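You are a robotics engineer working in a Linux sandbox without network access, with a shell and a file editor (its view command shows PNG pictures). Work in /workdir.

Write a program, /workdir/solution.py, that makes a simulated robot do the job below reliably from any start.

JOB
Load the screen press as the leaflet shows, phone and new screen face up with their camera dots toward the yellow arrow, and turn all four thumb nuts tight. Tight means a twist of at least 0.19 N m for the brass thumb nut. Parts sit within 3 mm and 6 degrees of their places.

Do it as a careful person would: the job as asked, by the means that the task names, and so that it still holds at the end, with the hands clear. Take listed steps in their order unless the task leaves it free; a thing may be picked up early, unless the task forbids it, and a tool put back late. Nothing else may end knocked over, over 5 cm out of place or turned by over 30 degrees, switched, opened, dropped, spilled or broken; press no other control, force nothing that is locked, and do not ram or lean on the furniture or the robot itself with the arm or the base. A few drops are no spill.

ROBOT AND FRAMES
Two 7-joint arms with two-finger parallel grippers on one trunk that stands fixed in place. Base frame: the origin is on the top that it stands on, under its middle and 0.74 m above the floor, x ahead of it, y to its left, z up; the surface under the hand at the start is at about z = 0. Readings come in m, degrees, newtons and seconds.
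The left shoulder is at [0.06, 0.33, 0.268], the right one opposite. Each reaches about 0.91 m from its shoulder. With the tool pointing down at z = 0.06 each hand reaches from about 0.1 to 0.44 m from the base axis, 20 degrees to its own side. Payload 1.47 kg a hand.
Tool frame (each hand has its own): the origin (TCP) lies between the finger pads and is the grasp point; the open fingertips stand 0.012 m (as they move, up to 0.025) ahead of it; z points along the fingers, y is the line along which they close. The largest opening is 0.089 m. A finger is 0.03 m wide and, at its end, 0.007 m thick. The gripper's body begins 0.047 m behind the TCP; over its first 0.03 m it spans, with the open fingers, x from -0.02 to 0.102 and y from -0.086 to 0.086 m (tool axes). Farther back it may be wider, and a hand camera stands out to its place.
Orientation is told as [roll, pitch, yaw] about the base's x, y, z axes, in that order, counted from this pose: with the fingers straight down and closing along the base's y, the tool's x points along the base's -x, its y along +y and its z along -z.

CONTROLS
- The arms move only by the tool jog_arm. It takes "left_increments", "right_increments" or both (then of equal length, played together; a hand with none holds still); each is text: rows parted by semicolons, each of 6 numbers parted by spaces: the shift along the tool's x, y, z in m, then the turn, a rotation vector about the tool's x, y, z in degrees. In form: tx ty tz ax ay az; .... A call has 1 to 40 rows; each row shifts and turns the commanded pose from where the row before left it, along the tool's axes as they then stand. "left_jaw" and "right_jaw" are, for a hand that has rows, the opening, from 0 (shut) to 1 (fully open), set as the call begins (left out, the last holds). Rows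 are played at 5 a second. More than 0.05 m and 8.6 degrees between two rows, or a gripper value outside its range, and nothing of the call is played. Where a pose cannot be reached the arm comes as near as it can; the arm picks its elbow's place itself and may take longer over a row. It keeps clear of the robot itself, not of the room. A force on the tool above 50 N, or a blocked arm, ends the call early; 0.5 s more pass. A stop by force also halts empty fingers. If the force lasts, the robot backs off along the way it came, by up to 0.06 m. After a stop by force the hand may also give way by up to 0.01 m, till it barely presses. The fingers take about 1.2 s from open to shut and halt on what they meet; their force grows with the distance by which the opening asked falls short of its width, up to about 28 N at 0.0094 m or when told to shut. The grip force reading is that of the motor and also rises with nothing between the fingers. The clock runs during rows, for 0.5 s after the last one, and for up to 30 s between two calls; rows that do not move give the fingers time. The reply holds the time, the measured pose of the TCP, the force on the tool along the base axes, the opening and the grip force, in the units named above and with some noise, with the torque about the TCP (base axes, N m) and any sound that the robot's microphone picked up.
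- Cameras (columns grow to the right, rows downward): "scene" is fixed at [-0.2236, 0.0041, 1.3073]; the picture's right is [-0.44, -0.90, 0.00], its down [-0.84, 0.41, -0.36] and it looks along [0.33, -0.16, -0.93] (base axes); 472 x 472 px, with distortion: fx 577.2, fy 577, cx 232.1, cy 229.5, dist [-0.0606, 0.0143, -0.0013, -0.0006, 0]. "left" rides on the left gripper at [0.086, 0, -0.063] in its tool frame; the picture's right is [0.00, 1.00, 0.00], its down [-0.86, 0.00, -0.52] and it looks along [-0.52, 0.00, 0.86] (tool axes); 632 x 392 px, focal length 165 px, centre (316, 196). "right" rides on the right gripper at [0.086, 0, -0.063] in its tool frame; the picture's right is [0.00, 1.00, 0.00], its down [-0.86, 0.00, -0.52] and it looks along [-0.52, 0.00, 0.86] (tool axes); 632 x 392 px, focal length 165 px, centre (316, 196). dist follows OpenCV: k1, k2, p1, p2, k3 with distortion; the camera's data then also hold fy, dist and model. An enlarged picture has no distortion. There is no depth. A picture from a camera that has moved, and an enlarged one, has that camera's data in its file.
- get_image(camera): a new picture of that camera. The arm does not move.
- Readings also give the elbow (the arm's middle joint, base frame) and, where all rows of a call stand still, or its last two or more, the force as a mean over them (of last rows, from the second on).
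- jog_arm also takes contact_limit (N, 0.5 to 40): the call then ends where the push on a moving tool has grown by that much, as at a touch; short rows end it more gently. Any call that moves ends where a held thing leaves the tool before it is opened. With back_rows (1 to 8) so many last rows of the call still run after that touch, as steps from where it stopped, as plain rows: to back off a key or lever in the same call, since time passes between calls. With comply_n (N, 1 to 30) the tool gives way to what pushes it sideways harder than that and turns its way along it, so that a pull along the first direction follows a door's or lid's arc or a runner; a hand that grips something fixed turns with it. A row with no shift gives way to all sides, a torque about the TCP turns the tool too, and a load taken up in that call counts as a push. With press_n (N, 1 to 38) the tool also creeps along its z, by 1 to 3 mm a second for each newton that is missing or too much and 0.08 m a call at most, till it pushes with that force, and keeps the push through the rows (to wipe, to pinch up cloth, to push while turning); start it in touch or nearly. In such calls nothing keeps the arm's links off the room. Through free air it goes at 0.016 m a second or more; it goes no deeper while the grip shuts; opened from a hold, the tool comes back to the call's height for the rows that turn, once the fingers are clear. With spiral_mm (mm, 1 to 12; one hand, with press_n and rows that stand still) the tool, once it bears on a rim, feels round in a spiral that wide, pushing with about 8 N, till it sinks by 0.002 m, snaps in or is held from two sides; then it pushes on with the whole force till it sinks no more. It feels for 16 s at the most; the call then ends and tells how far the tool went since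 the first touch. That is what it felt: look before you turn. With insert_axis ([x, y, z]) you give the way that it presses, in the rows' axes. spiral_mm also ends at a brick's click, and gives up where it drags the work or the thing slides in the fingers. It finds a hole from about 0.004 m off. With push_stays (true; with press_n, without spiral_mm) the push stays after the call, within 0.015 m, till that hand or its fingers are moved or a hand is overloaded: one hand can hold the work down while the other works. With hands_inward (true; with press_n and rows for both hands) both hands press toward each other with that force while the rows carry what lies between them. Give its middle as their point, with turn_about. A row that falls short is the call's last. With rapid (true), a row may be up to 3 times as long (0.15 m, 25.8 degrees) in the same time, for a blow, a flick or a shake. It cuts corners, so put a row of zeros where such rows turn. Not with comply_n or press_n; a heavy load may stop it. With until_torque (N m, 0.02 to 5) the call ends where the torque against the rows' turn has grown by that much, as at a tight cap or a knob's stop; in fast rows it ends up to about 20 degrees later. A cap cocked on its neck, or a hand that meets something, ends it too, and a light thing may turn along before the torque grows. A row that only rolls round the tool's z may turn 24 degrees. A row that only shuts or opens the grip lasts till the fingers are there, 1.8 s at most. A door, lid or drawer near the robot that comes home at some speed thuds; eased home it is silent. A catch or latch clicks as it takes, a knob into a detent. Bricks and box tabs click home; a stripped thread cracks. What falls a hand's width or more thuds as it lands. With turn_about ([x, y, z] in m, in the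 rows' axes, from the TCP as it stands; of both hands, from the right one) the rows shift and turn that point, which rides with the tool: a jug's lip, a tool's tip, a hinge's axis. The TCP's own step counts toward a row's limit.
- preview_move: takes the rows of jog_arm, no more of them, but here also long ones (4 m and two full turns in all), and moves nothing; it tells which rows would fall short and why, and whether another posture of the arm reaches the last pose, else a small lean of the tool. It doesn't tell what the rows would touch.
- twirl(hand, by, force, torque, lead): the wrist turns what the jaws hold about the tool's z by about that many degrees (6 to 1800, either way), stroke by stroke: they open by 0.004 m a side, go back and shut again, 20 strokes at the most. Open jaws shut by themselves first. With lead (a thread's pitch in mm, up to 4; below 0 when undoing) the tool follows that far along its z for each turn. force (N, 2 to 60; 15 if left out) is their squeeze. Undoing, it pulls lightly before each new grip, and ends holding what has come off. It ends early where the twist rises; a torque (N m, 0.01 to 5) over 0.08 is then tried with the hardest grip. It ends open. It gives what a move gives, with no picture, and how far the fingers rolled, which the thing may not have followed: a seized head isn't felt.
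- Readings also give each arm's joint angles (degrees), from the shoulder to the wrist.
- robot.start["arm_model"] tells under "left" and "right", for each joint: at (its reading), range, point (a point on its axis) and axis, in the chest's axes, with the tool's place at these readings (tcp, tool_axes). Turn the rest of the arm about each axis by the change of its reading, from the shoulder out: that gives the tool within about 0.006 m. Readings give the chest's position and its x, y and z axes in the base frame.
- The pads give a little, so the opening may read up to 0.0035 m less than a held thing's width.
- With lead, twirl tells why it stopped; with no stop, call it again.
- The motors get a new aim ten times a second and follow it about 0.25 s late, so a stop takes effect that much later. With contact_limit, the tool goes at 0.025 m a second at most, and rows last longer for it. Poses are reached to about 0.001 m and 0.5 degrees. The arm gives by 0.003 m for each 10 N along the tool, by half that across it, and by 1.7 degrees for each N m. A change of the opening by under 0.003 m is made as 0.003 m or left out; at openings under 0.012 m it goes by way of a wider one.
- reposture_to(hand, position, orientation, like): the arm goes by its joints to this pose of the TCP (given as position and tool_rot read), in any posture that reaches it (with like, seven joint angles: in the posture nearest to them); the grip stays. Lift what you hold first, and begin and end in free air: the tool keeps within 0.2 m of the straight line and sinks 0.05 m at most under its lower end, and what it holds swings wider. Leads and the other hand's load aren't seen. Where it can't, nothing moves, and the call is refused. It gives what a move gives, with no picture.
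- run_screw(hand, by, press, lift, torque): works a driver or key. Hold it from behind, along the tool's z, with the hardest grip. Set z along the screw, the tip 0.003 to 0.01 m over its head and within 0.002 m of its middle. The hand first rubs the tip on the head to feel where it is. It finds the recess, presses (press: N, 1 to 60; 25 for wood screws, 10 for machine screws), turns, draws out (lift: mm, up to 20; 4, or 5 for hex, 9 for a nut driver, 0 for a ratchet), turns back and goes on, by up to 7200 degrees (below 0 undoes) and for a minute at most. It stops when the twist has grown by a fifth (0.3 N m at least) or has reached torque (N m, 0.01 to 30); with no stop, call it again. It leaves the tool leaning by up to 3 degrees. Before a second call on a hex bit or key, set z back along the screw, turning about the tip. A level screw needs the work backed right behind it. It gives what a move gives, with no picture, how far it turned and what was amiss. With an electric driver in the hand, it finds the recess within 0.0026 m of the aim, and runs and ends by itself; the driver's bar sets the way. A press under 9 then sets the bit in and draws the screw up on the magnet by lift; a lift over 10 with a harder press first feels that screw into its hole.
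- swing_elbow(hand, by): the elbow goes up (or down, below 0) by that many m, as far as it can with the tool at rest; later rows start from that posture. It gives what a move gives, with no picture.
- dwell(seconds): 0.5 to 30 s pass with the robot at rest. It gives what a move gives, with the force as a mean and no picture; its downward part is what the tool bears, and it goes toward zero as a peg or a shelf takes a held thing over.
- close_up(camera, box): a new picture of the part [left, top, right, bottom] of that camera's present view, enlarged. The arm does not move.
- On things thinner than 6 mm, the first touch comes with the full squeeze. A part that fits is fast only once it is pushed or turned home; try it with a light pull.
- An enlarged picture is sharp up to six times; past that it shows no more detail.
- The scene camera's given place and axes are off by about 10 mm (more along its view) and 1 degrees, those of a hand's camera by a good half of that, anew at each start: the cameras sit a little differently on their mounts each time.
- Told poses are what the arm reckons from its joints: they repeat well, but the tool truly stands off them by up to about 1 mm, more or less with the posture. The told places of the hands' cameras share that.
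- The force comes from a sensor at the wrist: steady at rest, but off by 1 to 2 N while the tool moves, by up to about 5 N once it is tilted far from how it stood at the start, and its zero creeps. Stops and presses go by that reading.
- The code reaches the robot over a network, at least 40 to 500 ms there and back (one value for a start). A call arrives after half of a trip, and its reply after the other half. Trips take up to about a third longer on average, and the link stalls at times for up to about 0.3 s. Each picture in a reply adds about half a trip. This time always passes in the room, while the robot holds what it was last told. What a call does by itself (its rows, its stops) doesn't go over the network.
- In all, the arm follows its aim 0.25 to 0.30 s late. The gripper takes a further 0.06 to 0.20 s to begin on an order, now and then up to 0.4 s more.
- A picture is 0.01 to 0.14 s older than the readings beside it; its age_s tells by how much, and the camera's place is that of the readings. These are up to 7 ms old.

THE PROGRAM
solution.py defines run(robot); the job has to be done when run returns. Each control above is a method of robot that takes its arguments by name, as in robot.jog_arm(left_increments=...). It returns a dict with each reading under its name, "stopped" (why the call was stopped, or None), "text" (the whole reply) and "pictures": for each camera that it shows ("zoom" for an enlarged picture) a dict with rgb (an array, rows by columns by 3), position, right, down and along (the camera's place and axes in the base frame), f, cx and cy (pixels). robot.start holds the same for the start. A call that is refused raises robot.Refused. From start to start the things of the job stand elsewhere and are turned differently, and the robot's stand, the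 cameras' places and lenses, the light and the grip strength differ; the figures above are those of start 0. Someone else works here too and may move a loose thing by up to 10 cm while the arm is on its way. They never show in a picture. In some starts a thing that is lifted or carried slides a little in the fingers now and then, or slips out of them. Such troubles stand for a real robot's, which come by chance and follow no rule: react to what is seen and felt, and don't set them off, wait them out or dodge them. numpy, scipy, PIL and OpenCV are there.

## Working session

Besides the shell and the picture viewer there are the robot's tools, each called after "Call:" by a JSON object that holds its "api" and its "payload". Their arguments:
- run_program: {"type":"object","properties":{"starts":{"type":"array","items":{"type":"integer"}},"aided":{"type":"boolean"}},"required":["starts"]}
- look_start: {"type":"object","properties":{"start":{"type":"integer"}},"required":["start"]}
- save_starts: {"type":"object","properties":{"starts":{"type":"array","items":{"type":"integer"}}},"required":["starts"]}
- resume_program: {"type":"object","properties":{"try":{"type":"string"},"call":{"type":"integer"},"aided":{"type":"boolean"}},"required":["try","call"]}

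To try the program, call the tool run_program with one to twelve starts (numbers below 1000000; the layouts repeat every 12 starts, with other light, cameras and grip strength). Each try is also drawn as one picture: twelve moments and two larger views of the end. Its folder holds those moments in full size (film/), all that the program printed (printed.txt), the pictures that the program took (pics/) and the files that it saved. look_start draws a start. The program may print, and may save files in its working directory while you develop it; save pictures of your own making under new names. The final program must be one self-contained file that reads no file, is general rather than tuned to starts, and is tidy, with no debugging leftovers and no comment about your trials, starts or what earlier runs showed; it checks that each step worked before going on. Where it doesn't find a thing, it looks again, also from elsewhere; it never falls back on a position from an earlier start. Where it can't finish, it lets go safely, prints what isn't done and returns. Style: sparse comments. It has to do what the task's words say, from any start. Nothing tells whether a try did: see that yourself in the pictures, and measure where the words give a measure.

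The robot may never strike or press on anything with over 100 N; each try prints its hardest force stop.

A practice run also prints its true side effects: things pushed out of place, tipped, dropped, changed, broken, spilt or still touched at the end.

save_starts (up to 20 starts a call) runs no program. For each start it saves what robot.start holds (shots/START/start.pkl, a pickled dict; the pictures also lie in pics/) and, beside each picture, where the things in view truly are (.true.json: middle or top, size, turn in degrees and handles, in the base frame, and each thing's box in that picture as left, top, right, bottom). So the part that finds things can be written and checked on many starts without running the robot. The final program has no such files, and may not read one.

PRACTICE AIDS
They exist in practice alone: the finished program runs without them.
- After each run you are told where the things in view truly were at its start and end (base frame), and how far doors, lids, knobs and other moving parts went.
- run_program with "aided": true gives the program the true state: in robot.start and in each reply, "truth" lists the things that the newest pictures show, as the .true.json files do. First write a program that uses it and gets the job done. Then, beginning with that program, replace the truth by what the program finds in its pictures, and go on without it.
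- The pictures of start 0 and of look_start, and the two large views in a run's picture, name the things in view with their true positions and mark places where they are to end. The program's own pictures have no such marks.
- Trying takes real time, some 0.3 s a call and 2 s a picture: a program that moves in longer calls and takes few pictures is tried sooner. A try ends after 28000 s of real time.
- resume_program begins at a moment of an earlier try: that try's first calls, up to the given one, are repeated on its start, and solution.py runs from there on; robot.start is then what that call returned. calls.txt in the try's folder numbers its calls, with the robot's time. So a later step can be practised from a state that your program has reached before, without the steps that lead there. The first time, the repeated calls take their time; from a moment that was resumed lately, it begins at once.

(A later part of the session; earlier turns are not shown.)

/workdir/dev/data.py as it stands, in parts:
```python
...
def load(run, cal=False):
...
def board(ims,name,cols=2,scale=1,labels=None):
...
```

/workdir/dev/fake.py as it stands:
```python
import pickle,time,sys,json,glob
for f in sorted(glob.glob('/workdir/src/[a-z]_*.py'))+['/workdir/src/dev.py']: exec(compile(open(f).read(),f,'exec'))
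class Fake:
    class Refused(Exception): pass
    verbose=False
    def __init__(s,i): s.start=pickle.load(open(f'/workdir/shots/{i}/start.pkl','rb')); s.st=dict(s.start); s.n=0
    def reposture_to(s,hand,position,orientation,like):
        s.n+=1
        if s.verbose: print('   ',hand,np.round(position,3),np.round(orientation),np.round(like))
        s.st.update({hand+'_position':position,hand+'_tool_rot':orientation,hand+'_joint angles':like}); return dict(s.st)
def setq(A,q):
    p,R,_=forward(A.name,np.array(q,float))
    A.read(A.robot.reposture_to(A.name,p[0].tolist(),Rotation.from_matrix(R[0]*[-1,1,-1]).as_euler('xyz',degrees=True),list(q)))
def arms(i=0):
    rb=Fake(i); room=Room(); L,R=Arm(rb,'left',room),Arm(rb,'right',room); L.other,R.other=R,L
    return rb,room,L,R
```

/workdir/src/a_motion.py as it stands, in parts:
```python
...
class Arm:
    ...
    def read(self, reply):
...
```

```bash
cd /workdir && sed -n "$(grep -n 'call 925' runs/030_start41/printed.txt | cut -d: -f1),\$p" runs/030_start41/printed.txt | cut -c1-170 | head -30; python - <<'E'
exec(open('dev/data.py').read())
V,E=load('030_start41',True)
K=pickle.load(open('runs/030_start41/views.pkl','rb'))
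S=[v for v,k in zip(V,K) if k['call']>845][:18]
board([(255*(v.rgb/255.)**.7) for v in S],'a',4,.5,[str(K[v.n]['call'])+' '+v.tag for v in S])
E
```

```text
thumb nut [ 0.08  -0.217  0.006] 0.83 call 925
  seen right [ 0.0795 -0.216   0.0061] [-0.2  0.6 -0.2] 0.82 2
  seen right [ 0.0795 -0.2162  0.0061] [ 0.  -0.2 -0. ] 0.83 2
  seen right [ 0.0795 -0.2163  0.0058] [-0.  -0.1 -0.3] 0.83 2
  seen right [ 0.0794 -0.2161  0.0066] [-0.1  0.3  0.8] 0.77 2
  near -120 -42 False [ 0.3 -0.6  0.9] 0.78 [ 0.2 -0.2 -0.4] 0.72 [ 20.  45.  56. 140. 154. -60.  44.]
   held [ 1.18 -1.33 -0.84] [0.  1.3 0. ] 0.82 0.0265
   held [-0.14 -1.38  0.24] [0.  0.1 0. ] 0.74 0.0265
refused right [ -6.  32.  64. 127. 155. -85.  18.] [-112.  -32.   54.  149.   31.   56. -133.] [ 0.245 -0.612  0.15 ] it found no way there; nothing moved
refused right [-52.  -1.  52. 139.  89. -14. -54.] [-112.  -32.   54.  149.   31.   56. -133.] [ 0.245 -0.612  0.15 ] it found no way there; nothing moved
refused right [-52.  -1.  52. 139.  89. -14. -54.] [-82. -17.  53. 144.  60.  21. -93.] [ 0.475 -0.574  0.199] it found no way there; nothing moved
  aside [ 0.38 -0.18  0.  ] [ 1.1 -0.7 -0.1]
thumb nut [ 0.38  -0.18   0.006] 1.0 call 986
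  seen right [ 0.3817 -0.1814  0.0064] [ 1.7 -1.4 -0.1] 0.86 2
  near -150 0 True [-0.9 -0.8  1.1] 0.84 [ 0.  -0.  -0.1] 0.83 [-17.  32.  54. 123. 141. -44.  34.]
   held [ 0.15 -1.2  -1.07] [-0.  -1.9 -0. ] 0.87 0.0265
   held [-0.81 -1.17 -0.01] [-0.   0.1  0. ] 0.92 0.0265
   held [-1.   -1.16  0.13] [-0.  -0.3 -0. ] 0.92 0.0265
   lower [ 0.5   0.23 -1.72] [-0.6 -0.   0.4]
  seated 44 [ -27.   19.   97.  146.  150.  -40. -131.]
   twirl [ 0.1903 -0.1201  0.0799] [-10.   4.  71. 143. 174. -36. 176.] ['fingers rolled: 310.0', 'strokes: 2', 'stopped: the grip shut on nothing'] [ 0.41 -0.18 -0.02]
   twirl [ 0.1903 -0.1201  0.0799] [-10.   4.  71. 143. 174. -36. 176.] ['fingers rolled: 0.0', 'strokes: 0', 'stopped: the jaws are shut, and hold nothing'] [ 0.41 -0.19
   twirl [ 0.1903 -0.1201  0.0799] [-10.   4.  71. 143. 174. -36. 176.] ['fingers rolled: 0.0', 'strokes: 0', 'stopped: the jaws are shut, and hold nothing'] [ 0.41 -0.21
   twirl [ 0.1903 -0.1201  0.0799] [-10.   4.  71. 143. 174. -36. 176.] ['fingers rolled: 0.0', 'strokes: 0', 'stopped: the jaws are shut, and hold nothing'] [ 0.41 -0.21
   twirl [ 0.1903 -0.1201  0.0799] [-10.   4.  71. 143. 174. -36. 176.] ['fingers rolled: 0.0', 'strokes: 0', 'stopped: the jaws are shut, and hold nothing'] [ 0.42 -0.21
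   twirl [ 0.1903 -0.1201  0.0799] [-10.   4.  71. 143. 174. -36. 176.] ['fingers rolled: 0.0', 'strokes: 0', 'stopped: the jaws are shut, and hold nothing'] [ 0.41 -0.2 
   twirl [ 0.1903 -0.1201  0.0799] [-10.   4.  71. 143. 174. -36. 176.] ['fingers rolled: 0.0', 'strokes: 0', 'stopped: the jaws are shut, and hold nothing'] [ 0.39 -0.2 
   twirl [ 0.1903 -0.1201  0.0799] [-10.   4.  71. 143. 174. -36. 176.] ['fingers rolled: 0.0', 'strokes: 0', 'stopped: the jaws are shut, and hold nothing'] [ 0.4  -0.17
   twirl [ 0.1903 -0.1201  0.0799] [-10.   4.  71. 143. 174. -36. 176.] ['fingers rolled: 0.0', 'strokes: 0', 'stopped: the jaws are shut, and hold nothing'] [ 0.39 -0.22
   twirl [ 0.1903 -0.1201  0.0799] [-10.   4.  71. 143. 174. -36. 176.] ['fingers rolled: 0.0', 'strokes: 0', 'stopped: the jaws are shut, and hold nothing'] [ 0.39 -0.18
```

View /workdir/v/a.png

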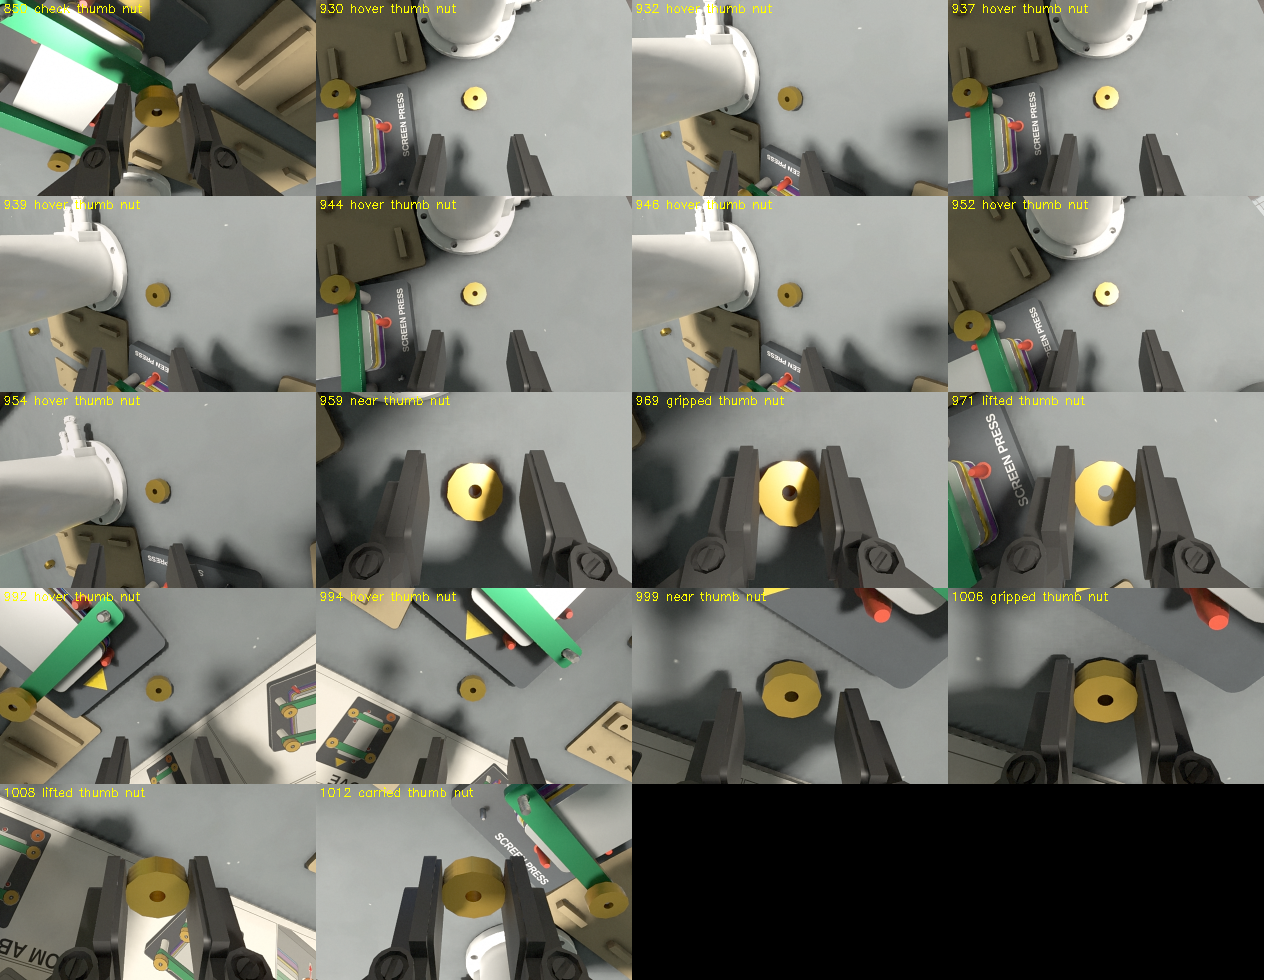

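```bash
cd /workdir; wc -l src/*.py; cat build.sh; cat src/a_motion.py
```

```text
  381 src/a_motion.py
   95 src/b_camera.py
  237 src/c_parts.py
  165 src/d_find.py
   46 src/dev.py
  493 src/e_job.py
 1417 total
#!/bin/bash
cd /workdir
if [ "$1" = final ]; then cat src/[a-z]_*.py | grep -v '#DEV' > solution.py
else cat src/[a-z]_*.py src/dev.py $1 > solution.py; fi
python -m py_compile solution.py && wc -l solution.py
"""Load the screen press as its leaflet shows and tighten the four thumb nuts."""
import collections
import functools
import heapq
import itertools
import math

import cv2
import numpy as np
from scipy.ndimage import gaussian_filter1d, map_coordinates
from scipy.optimize import least_squares
from scipy.spatial.transform import Rotation

UP = np.array([0., 0., 1.])
OPEN = .0889
HOVER = .125
CLUTTER = .066
Pose = collections.namedtuple('Pose', 'p R')


class Trouble(Exception):
    """A step did not work, but may be tried again."""


class Unreachable(Trouble):
    """The arm has no way to a pose."""


class Hopeless(Exception):
    """The job cannot go on."""


def unit(v):
    return v / np.linalg.norm(v, axis=-1, keepdims=True)


def wrap(a):
    return (a + 180) % 360 - 180


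def turn(axis, degrees):
    return Rotation.from_rotvec(np.radians(degrees) * np.asarray(axis, float)).as_matrix()


def heading(v):
    return math.degrees(math.atan2(v[1], v[0]))


def level(degrees):
    return np.array([math.cos(math.radians(degrees)), math.sin(math.radians(degrees)), 0.])


def tool_axes(side, lean=0.):
    """Fingers down and the camera toward the heading `side`; `lean` tips the body that way too."""
    return turn(UP, side) @ turn([0, 1, 0], lean) @ np.diag([1., -1., -1.])


def tip_depth(opening):
    """How far the fingertips stand ahead of the TCP."""
    return math.sqrt(.055 ** 2 - (.0355 - (OPEN - opening) / 2) ** 2) - .0300


# ---------------------------------------------------------------- kinematics

SHOULDER = {'left': np.array([.06, .33, .268]), 'right': np.array([.06, -.33, .268])}
SENSE = {'left': -1, 'right': 1}
UPPER, FORE = np.array([.0525, 0, .293]), np.array([-.0775, 0, .3425])
WRIST_OFFSET, HAND_LENGTH = .076, .2468
LOW = np.array([-175, -116, -175, -3, -175, -95, -175.])
HIGH = np.array([175, 118, 175, 181, 175, 178, 175.])
PLAIN_WRISTS = (0, 25, -25)
FOLDED_WRISTS = (-150, -146, -156, -142, -165, -135)
WRISTS = PLAIN_WRISTS + FOLDED_WRISTS + (-120, 150, 165, 135)


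def forward(name, q):
    """TCP, tool axes and balls (x, y, z, radius) round the links, for rows of joint angles."""
    q = np.radians(np.atleast_2d(q))
    R, frames = np.eye(3), []
    for j in range(7):
        R = R @ Rotation.from_rotvec(q[:, j, None] * ([0, 1, 0] if j % 2 else SENSE[name] * UP)).as_matrix()
        frames.append(R)
    shoulder = SHOULDER[name]
    elbow = shoulder + frames[2] @ UPPER
    wrist = elbow + frames[3] @ FORE
    neck = wrist - WRIST_OFFSET * frames[5][:, :, 0]
    links = ((shoulder, 0, [(0, s * .045, 0, .06) for s in (-1, 1)]),
             (shoulder, 2, [(0, 0, z, .058) for z in (.1, .2)]),
             (elbow, 3, [(0, s * .045, 0, .058) for s in (-1, 1)] + [(-.0775, 0, z, .052) for z in (.06, .15, .24)]),
             (wrist, 4, [(0, s * .045, 0, .05) for s in (-1, 1)]),
             (neck, 6, [(0, 0, z, .045) for z in (0, .05, .1)]))
    balls = [np.c_[base + frames[j] @ b[:3], np.full(len(q), b[3])] for base, j, some in links for b in some]
    return neck + HAND_LENGTH * R[:, :, 2], R * [-1, -1, 1], np.stack(balls, 1)


def inverse(name, p, R, swivel):
    """Joint angles for a pose. The wrist stands `swivel` degrees round the tool from the shoulder's side."""
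    sense, z = SENSE[name], R[:, 2]
    neck = p - HAND_LENGTH * z
    back = (SHOULDER[name] - neck) * [1, 1, 0]
    aside = turn(-z, swivel * sense) @ unit(back - z * (back @ z))
    wrist, axis6 = neck + WRIST_OFFSET * aside, np.cross(z, aside)
    span = np.linalg.norm(wrist - SHOULDER[name])
    upper, fore = np.linalg.norm(UPPER), np.linalg.norm(FORE)
    if not abs(upper - fore) < span < upper + fore:
        return []
    line = (wrist - SHOULDER[name]) / span
    bend = math.acos((span ** 2 + fore ** 2 - upper ** 2) / (2 * span * fore)) + math.atan2(-FORE[0], FORE[2])
    flat = line - axis6 * (line @ axis6)
    c = math.cos(bend) / np.linalg.norm(flat)
    if abs(c) > 1:
        return []
    across = math.sqrt(1 - c * c) * np.cross(axis6, unit(flat))
    axis5 = c * unit(flat) - across * np.sign(across[2])
    axis4 = unit(np.cross(line, axis5))
    elbow = wrist - FORE[2] * axis5 - FORE[0] * np.cross(axis4, axis5)
    axis3 = turn(axis4, -math.degrees(math.atan2(UPPER[0], UPPER[2]))) @ unit(elbow - SHOULDER[name])

    def angle(a, b, axis):
        return math.degrees(math.atan2(np.cross(a, b) @ axis, a @ b))

    rest = [angle(axis3, axis5, axis4) % 360, sense * angle(axis4, axis6, axis5), angle(axis5, z, axis6),
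            sense * angle(axis6, -R[:, 1], z)]
    axis2 = unit(np.cross(UP, axis3))
    found = [np.r_[sense * angle(np.array([0, 1., 0]), a, UP), angle(UP, axis3, a), sense * angle(a, axis4, axis3), rest]
             for a in (-axis2, axis2)]
    q = min(found, key=lambda q: abs(q[0]) + abs(q[2]))
    return [q] if (q > LOW + 4).all() and (q < HIGH - [5, 5, 5, 3, 5, 5, 8]).all() else []


def finger_points(opening):
    tip, y = tip_depth(opening), opening / 2
    side = [(x, y + t, tip - up) for x in np.linspace(-.015, .015, 7)
            for t, up in ((.001, 0), (.007, 0), (.007, .007), (.0125, .013), (.0125, .025), (.0125, .036), (.019, .046))]
    return np.array([(a, s * b, c) for a, b, c in side for s in (-1, 1)])


def body_points(opening):
    points = [(x * half, y, z) for half, z in ((.02, -.042), (.026, -.07), (.034, -.1))
              for x in (-1, 1) for y in np.linspace(-.052, .052, 5)]
    points += [(0, s * (.054 + .37 * opening), -.035 - .35 * opening) for s in (-1, 1)]
    points += [(x, y, z) for x, z in ((.075, -.055), (.102, -.047), (.106, -.075), (.09, -.12), (.06, -.13))
               for y in (-.018, .018)]
    points += [(-.055, y, z) for y in (-.015, .015) for z in (-.08, -.12)]
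    return np.array(points)


def box_distance(P, middle, half):
    d = np.abs(P - middle) - half
    return np.linalg.norm(np.maximum(d, 0), axis=-1) + np.minimum(d.max(-1), 0)


def post_distance(P, xy, radius, top):
    d = np.stack([np.linalg.norm(P[..., :2] - xy[:2], axis=-1) - radius, P[..., 2] - top], -1)
    return np.linalg.norm(np.maximum(d, 0), axis=-1) + np.minimum(d.max(-1), 0)


class Room:
    """What stands fixed round the arms."""
    LEAFLET_WIDTH, LEAFLET_HEIGHT, LEAFLET_SLOPE = .43, .262, 58.

    def __init__(self):
        self.leaflet = None

    def leaflet_distance(self, P):
        foot, facing, half = (np.array([.43, -.15, 0]), 0., .33) if self.leaflet is None else self.leaflet
        d = (P - foot) @ turn(UP, facing)
        slope = level(self.LEAFLET_SLOPE)
        d = np.stack([d[..., 2] * slope[0] - d[..., 0] * slope[1], np.abs(d[..., 1]) - half,
                      d[..., 2] - self.LEAFLET_HEIGHT], -1)
        return np.linalg.norm(np.maximum(d, 0), axis=-1) + np.minimum(d.max(-1), 0)

    def distance(self, P):
        """Distance from the walls, the furniture behind, the leaflet and the trunk."""
        x, y, z = np.moveaxis(P, -1, 0)
        mast = np.hypot(x + .015 + .25 * np.maximum(z - .125, 0), y) - .024
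        return np.min([.625 - x, y + .82, .56 - y, np.maximum(x + .15, z - .36), self.leaflet_distance(P), mast,
                       post_distance(P, np.zeros(2), .052, .05), post_distance(P, np.zeros(2), .042, .09),
                       box_distance(P, [-.019, 0, .106], [.091, .027, .022])], 0)

    def shows(self, camera, P):
        """Whether points lie on the bench with nothing fixed in front of them."""
        ray = P[..., None, :] + np.linspace(0, .8, 12)[:, None] * (camera - P[..., None, :])
        gap = np.min([self.distance(ray)] + [self.column_distance(ray, name) for name in SHOULDER], 0).min(-1)
        return (gap > 0) & (P[..., 0] > -.13) & (P[..., 1] < .325)

    @staticmethod
    def column_distance(P, name):
        base = SHOULDER[name]
        guard = np.maximum(np.minimum(post_distance(P, base, .08, .1), post_distance(P, base, .069, .13)), .033 - P[..., 2])
        return np.min([post_distance(P, base, .065, .014), post_distance(P, base, .048, .33), guard,
                       box_distance(P, base * [1, 1, 0] + [-.06, 0, .02], [.045, .03, .03])], 0)


class Arm:
    def __init__(self, robot, name, room):
        self.robot, self.name, self.room = robot, name, room
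        self.other = None
        self.load = np.empty((0, 3))
        self.read(robot.start)
        self.jaw = self.opening

    def read(self, reply):
        name = self.name
        self.reply = reply
        self.p = np.array(reply[name + '_position'], float)
        self.R = Rotation.from_euler('xyz', reply[name + '_tool_rot'], degrees=True).as_matrix() * [-1, 1, -1]
        self.q = np.array(reply[name + '_joint angles'], float)
        self.opening = reply[name + '_opening']
        self.force = np.array(reply.get(name + '_mean force', reply[name + '_force']), float)
        self.torque = np.array(reply[name + '_wrist_torque'], float)
        return reply

    def hand_clearance(self, P):
        """Distance of points of this hand from the room and from the robot's other parts."""
        balls = forward(self.other.name, self.other.q)[2][0]
        hand = self.other.p + np.array([[0, 0, 0], [0, 0, -.06], [.07, 0, -.08]]) @ self.other.R.T
        balls = np.r_[balls, np.c_[hand, [.06, .09, .05]]]
        other = (np.linalg.norm(P[..., None, :] - balls[:, :3], axis=-1) - balls[:, 3]).min(-1) - .045
        return np.min([self.room.distance(P), other] + [self.room.column_distance(P, n) for n in SHOULDER], 0)

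    def clearance(self, q, opening, floor=-1., load=None):
        """Least distance from anything, for each row of joint angles."""
        p, R, balls = forward(self.name, q)
        points = np.r_[body_points(opening), finger_points(opening)[::5], self.load if load is None else load]
        P = p[:, None] + points @ R.transpose(0, 2, 1)
        links = balls[:, 2:]
        fixed = np.minimum(self.hand_clearance(links[:, 2:, :3]) - links[:, 2:, 3] - .004, links[:, 2:, 2] - .12).min(1)
        end = np.concatenate([np.dstack([P, np.zeros(P.shape[:2])]), balls[:, 9:]], 1)
        own = np.linalg.norm(end[:, :, None, :3] - balls[:, None, :4, :3], axis=-1) - end[..., 3:] - balls[:, None, :4, 3]
        fore = np.linalg.norm(P[:, :, None] - balls[:, None, 6:9, :3], axis=-1) - balls[:, None, 6:9, 3]
        return np.min([self.hand_clearance(P).min(1), fixed, own.min((1, 2)) + .01, fore.min((1, 2)) + .01,
                       P[..., 2].min(1) - floor], 0)

    def postures(self, p, R, wrists=WRISTS, opening=None):
        """The postures for a pose that stand clear."""
        found = [q for swivel in wrists for q in inverse(self.name, np.asarray(p, float), R, swivel)]
        gaps = self.clearance(np.array(found), opening or self.opening) if found else []
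        return [q for q, gap in zip(found, gaps) if gap > .006]

    def way_is_free(self, a, b):
        steps = np.linspace(0, 1, int(np.abs(b - a).max() / 4) + 3)
        gap = self.clearance(a + steps[:, None] * (b - a), self.opening, CLUTTER)
        return (gap >= np.minimum(.012, min(gap[0], gap[-1]) - .001)).all()

    def stations(self, count):
        """Postures in free air by which a way may go."""
        found, rng = [], np.random.default_rng(count)
        while len(found) < count:
            bearing, swivel = rng.uniform(-70, 45) * SENSE[self.name], rng.choice(WRISTS)
            p = SHOULDER[self.name] * [1, 1, 0] + rng.uniform(.2, .36) * level(bearing) + rng.uniform(.15, .3) * UP
            found += inverse(self.name, p, tool_axes(bearing + swivel * SENSE[self.name]), swivel)
        return found

    def swivel(self, q):
        balls = forward(self.name, q)[2][0, :, :3]
        wrist, neck = balls[9:11].mean(0), balls[11]
        return wrap(heading(wrist - neck) - heading(SHOULDER[self.name] - neck)) * SENSE[self.name]

    def raised(self, q):
        """Like postures, with the hand higher or farther out in the open."""
        (p,), (R,), _ = forward(self.name, q)
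        inward = SHOULDER[self.name] * [1, .8, 0] + [.24, 0, .2] - p
        return [k for shift in (.05 * UP, .11 * UP, .07 * unit(inward) + .02 * UP, .6 * inward)
                for k in inverse(self.name, p + shift, R, self.swivel(q)) if np.abs(k - q).max() < 90]

    def way(self, goals, barred, stations=12):
        """The shortest free way to one of these postures, as a list of postures."""
        start, first = self.q, goals[0]
        middle = self.stations(stations) + [start, first]
        nodes = [start] + goals + self.raised(start) + [k for q in goals[:4] for k in self.raised(q)]
        nodes += [np.r_[q[:6], like[6]] for q in middle for like in (start, first)]
        nodes = np.array(nodes)
        steps = np.abs(nodes[:, None] - nodes).max(-1) + 25
        to_go = np.where(np.isin(range(len(nodes)), range(1, len(goals) + 1)), 0, steps[:, 1:len(goals) + 1].min(1))
        usable = self.clearance(nodes, self.opening, CLUTTER) > .008
        usable[:len(goals) + 1] = True
        queue, reached = [(0, 0, [0])], set()
        while queue:
            _, length, path = heapq.heappop(queue)
            here = path[-1]
            if here in reached:
                continue
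            if here:
                edge = nodes[path[-2:]]
                if any(np.abs(edge - bar).max() < 3 for bar in barred) or not self.way_is_free(*edge):
                    continue
                if here <= len(goals):
                    return nodes[path[1:]]
            reached.add(here)
            for k in np.flatnonzero(usable):
                heapq.heappush(queue, (length + steps[here, k] + to_go[k], length + steps[here, k], path + [k]))
        if stations < 100:
            return self.way(goals, barred, stations * 3)
        raise Unreachable('the %s arm finds no way' % self.name)

    def swing(self, q):
        """Go straight by the joints to a posture; tells whether the robot would."""
        (p,), (R,), _ = forward(self.name, q)
        angles = Rotation.from_matrix(R * [-1, 1, -1]).as_euler('xyz', degrees=True)
        try:
            reply = self.read(self.robot.reposture_to(hand=self.name, position=p.tolist(), orientation=angles.tolist(),
                                                      like=q.tolist()))
        except self.robot.Refused:
            log('refused', self.name, self.q.round(), q.round(), p.round(3), str(sys.exception())[:REFUSAL])  #DEV
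            return False
        if np.abs(q - self.q).max() > 25: log('other posture', self.name, q.round(), self.q)  #DEV
        if reply['stopped']:
            raise Trouble(reply['stopped'])
        return True

    def swing_by_halves(self, q):
        """The robot takes some ways only in short stretches."""
        middle = (self.q + q) / 2
        return self.swing(q) or np.abs(q - self.q).max() > 16 and self.swing_by_halves(middle) and self.swing_by_halves(q)

    def travel(self, goals):
        """Go through free air to one of these postures."""
        goals, barred = list(goals), []
        while goals and len(barred) < 10:
            goals.sort(key=lambda q: np.abs(q - self.q).max())
            if np.abs(goals[0] - self.q).max() < .2:
                return
            for refused in self.way(goals, barred):
                before = self.q
                if not self.swing_by_halves(refused):
                    break
            else:
                return
            barred += [np.array([before, refused]), np.array([self.q, refused])]
            if np.abs(refused - self.q).max() < 50 or sum((bar[1] == refused).all() for bar in barred) > 2:
                goals = [q for q in goals if np.abs(q - refused).max() > 10]
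        raise Unreachable('the %s arm is refused its way' % self.name)

    def jog(self, rows, **options):
        text = '; '.join(' '.join('%.6f' % v for v in row) for row in rows)
        return self.read(self.robot.jog_arm(**{self.name + '_increments': text}, **options))

    def follow(self, places, axes, rest=1, **options):
        """Jog through a row of poses."""
        poses = list(zip(places, axes)) + [(places[-1], axes[-1])] * rest
        for first in range(0, len(poses), 40):
            some = poses[first:first + 40]
            reply = self.jog([np.r_[(b - a) @ A, Rotation.from_matrix(A.T @ B).as_rotvec(degrees=True)]
                              for (a, A), (b, B) in zip([(self.p, self.R)] + some, some)], **options)
            if reply['stopped']:
                break
        return reply

    def move(self, p, R=None, step=.03, **options):
        """Go in a straight line; returns why the move was stopped, if it was."""
        spin = np.zeros(3) if R is None else Rotation.from_matrix(self.R.T @ R).as_rotvec(degrees=True)
        n = int(max(np.linalg.norm(p - self.p) / step, np.linalg.norm(spin) / 7)) + 1
        shares = np.arange(1, n + 1) / n
        return self.follow([self.p + t * (p - self.p) for t in shares], [self.R @ turn(spin, t) for t in shares],
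                           **options)['stopped']

    def go(self, p, R=None, **options):
        stopped = self.move(p, R, **options)
        if stopped or np.linalg.norm(self.p - p) > .005:
            raise Trouble(stopped or 'the %s arm fell short' % self.name)

    def settle(self, p, R, within=.0002):
        for _ in range(4):
            askew = np.degrees(Rotation.from_matrix(self.R.T @ R).magnitude())
            if np.linalg.norm(self.p - p) < within and askew < .25:
                break
            self.go(p, R, rest=2)

    def rest(self):
        self.jog([np.zeros(6)] * 3)

    def grip(self, opening):
        self.jaw = float(np.clip(opening, 0, OPEN))
        rows = 3 + int(abs(self.opening - self.jaw) / .014)
        self.jog([np.zeros(6)] * rows, **{self.name + '_jaw': self.jaw / OPEN})

    def park(self):
        p = np.array([.32, .37, .17] if self.name == 'left' else [.27, -.55, .16])
        if np.linalg.norm(self.p - p) > .02:
            self.travel([q for side in range(0, 360, 45) for q in self.postures(p, tool_axes(side), (0, -150, 150))])
```

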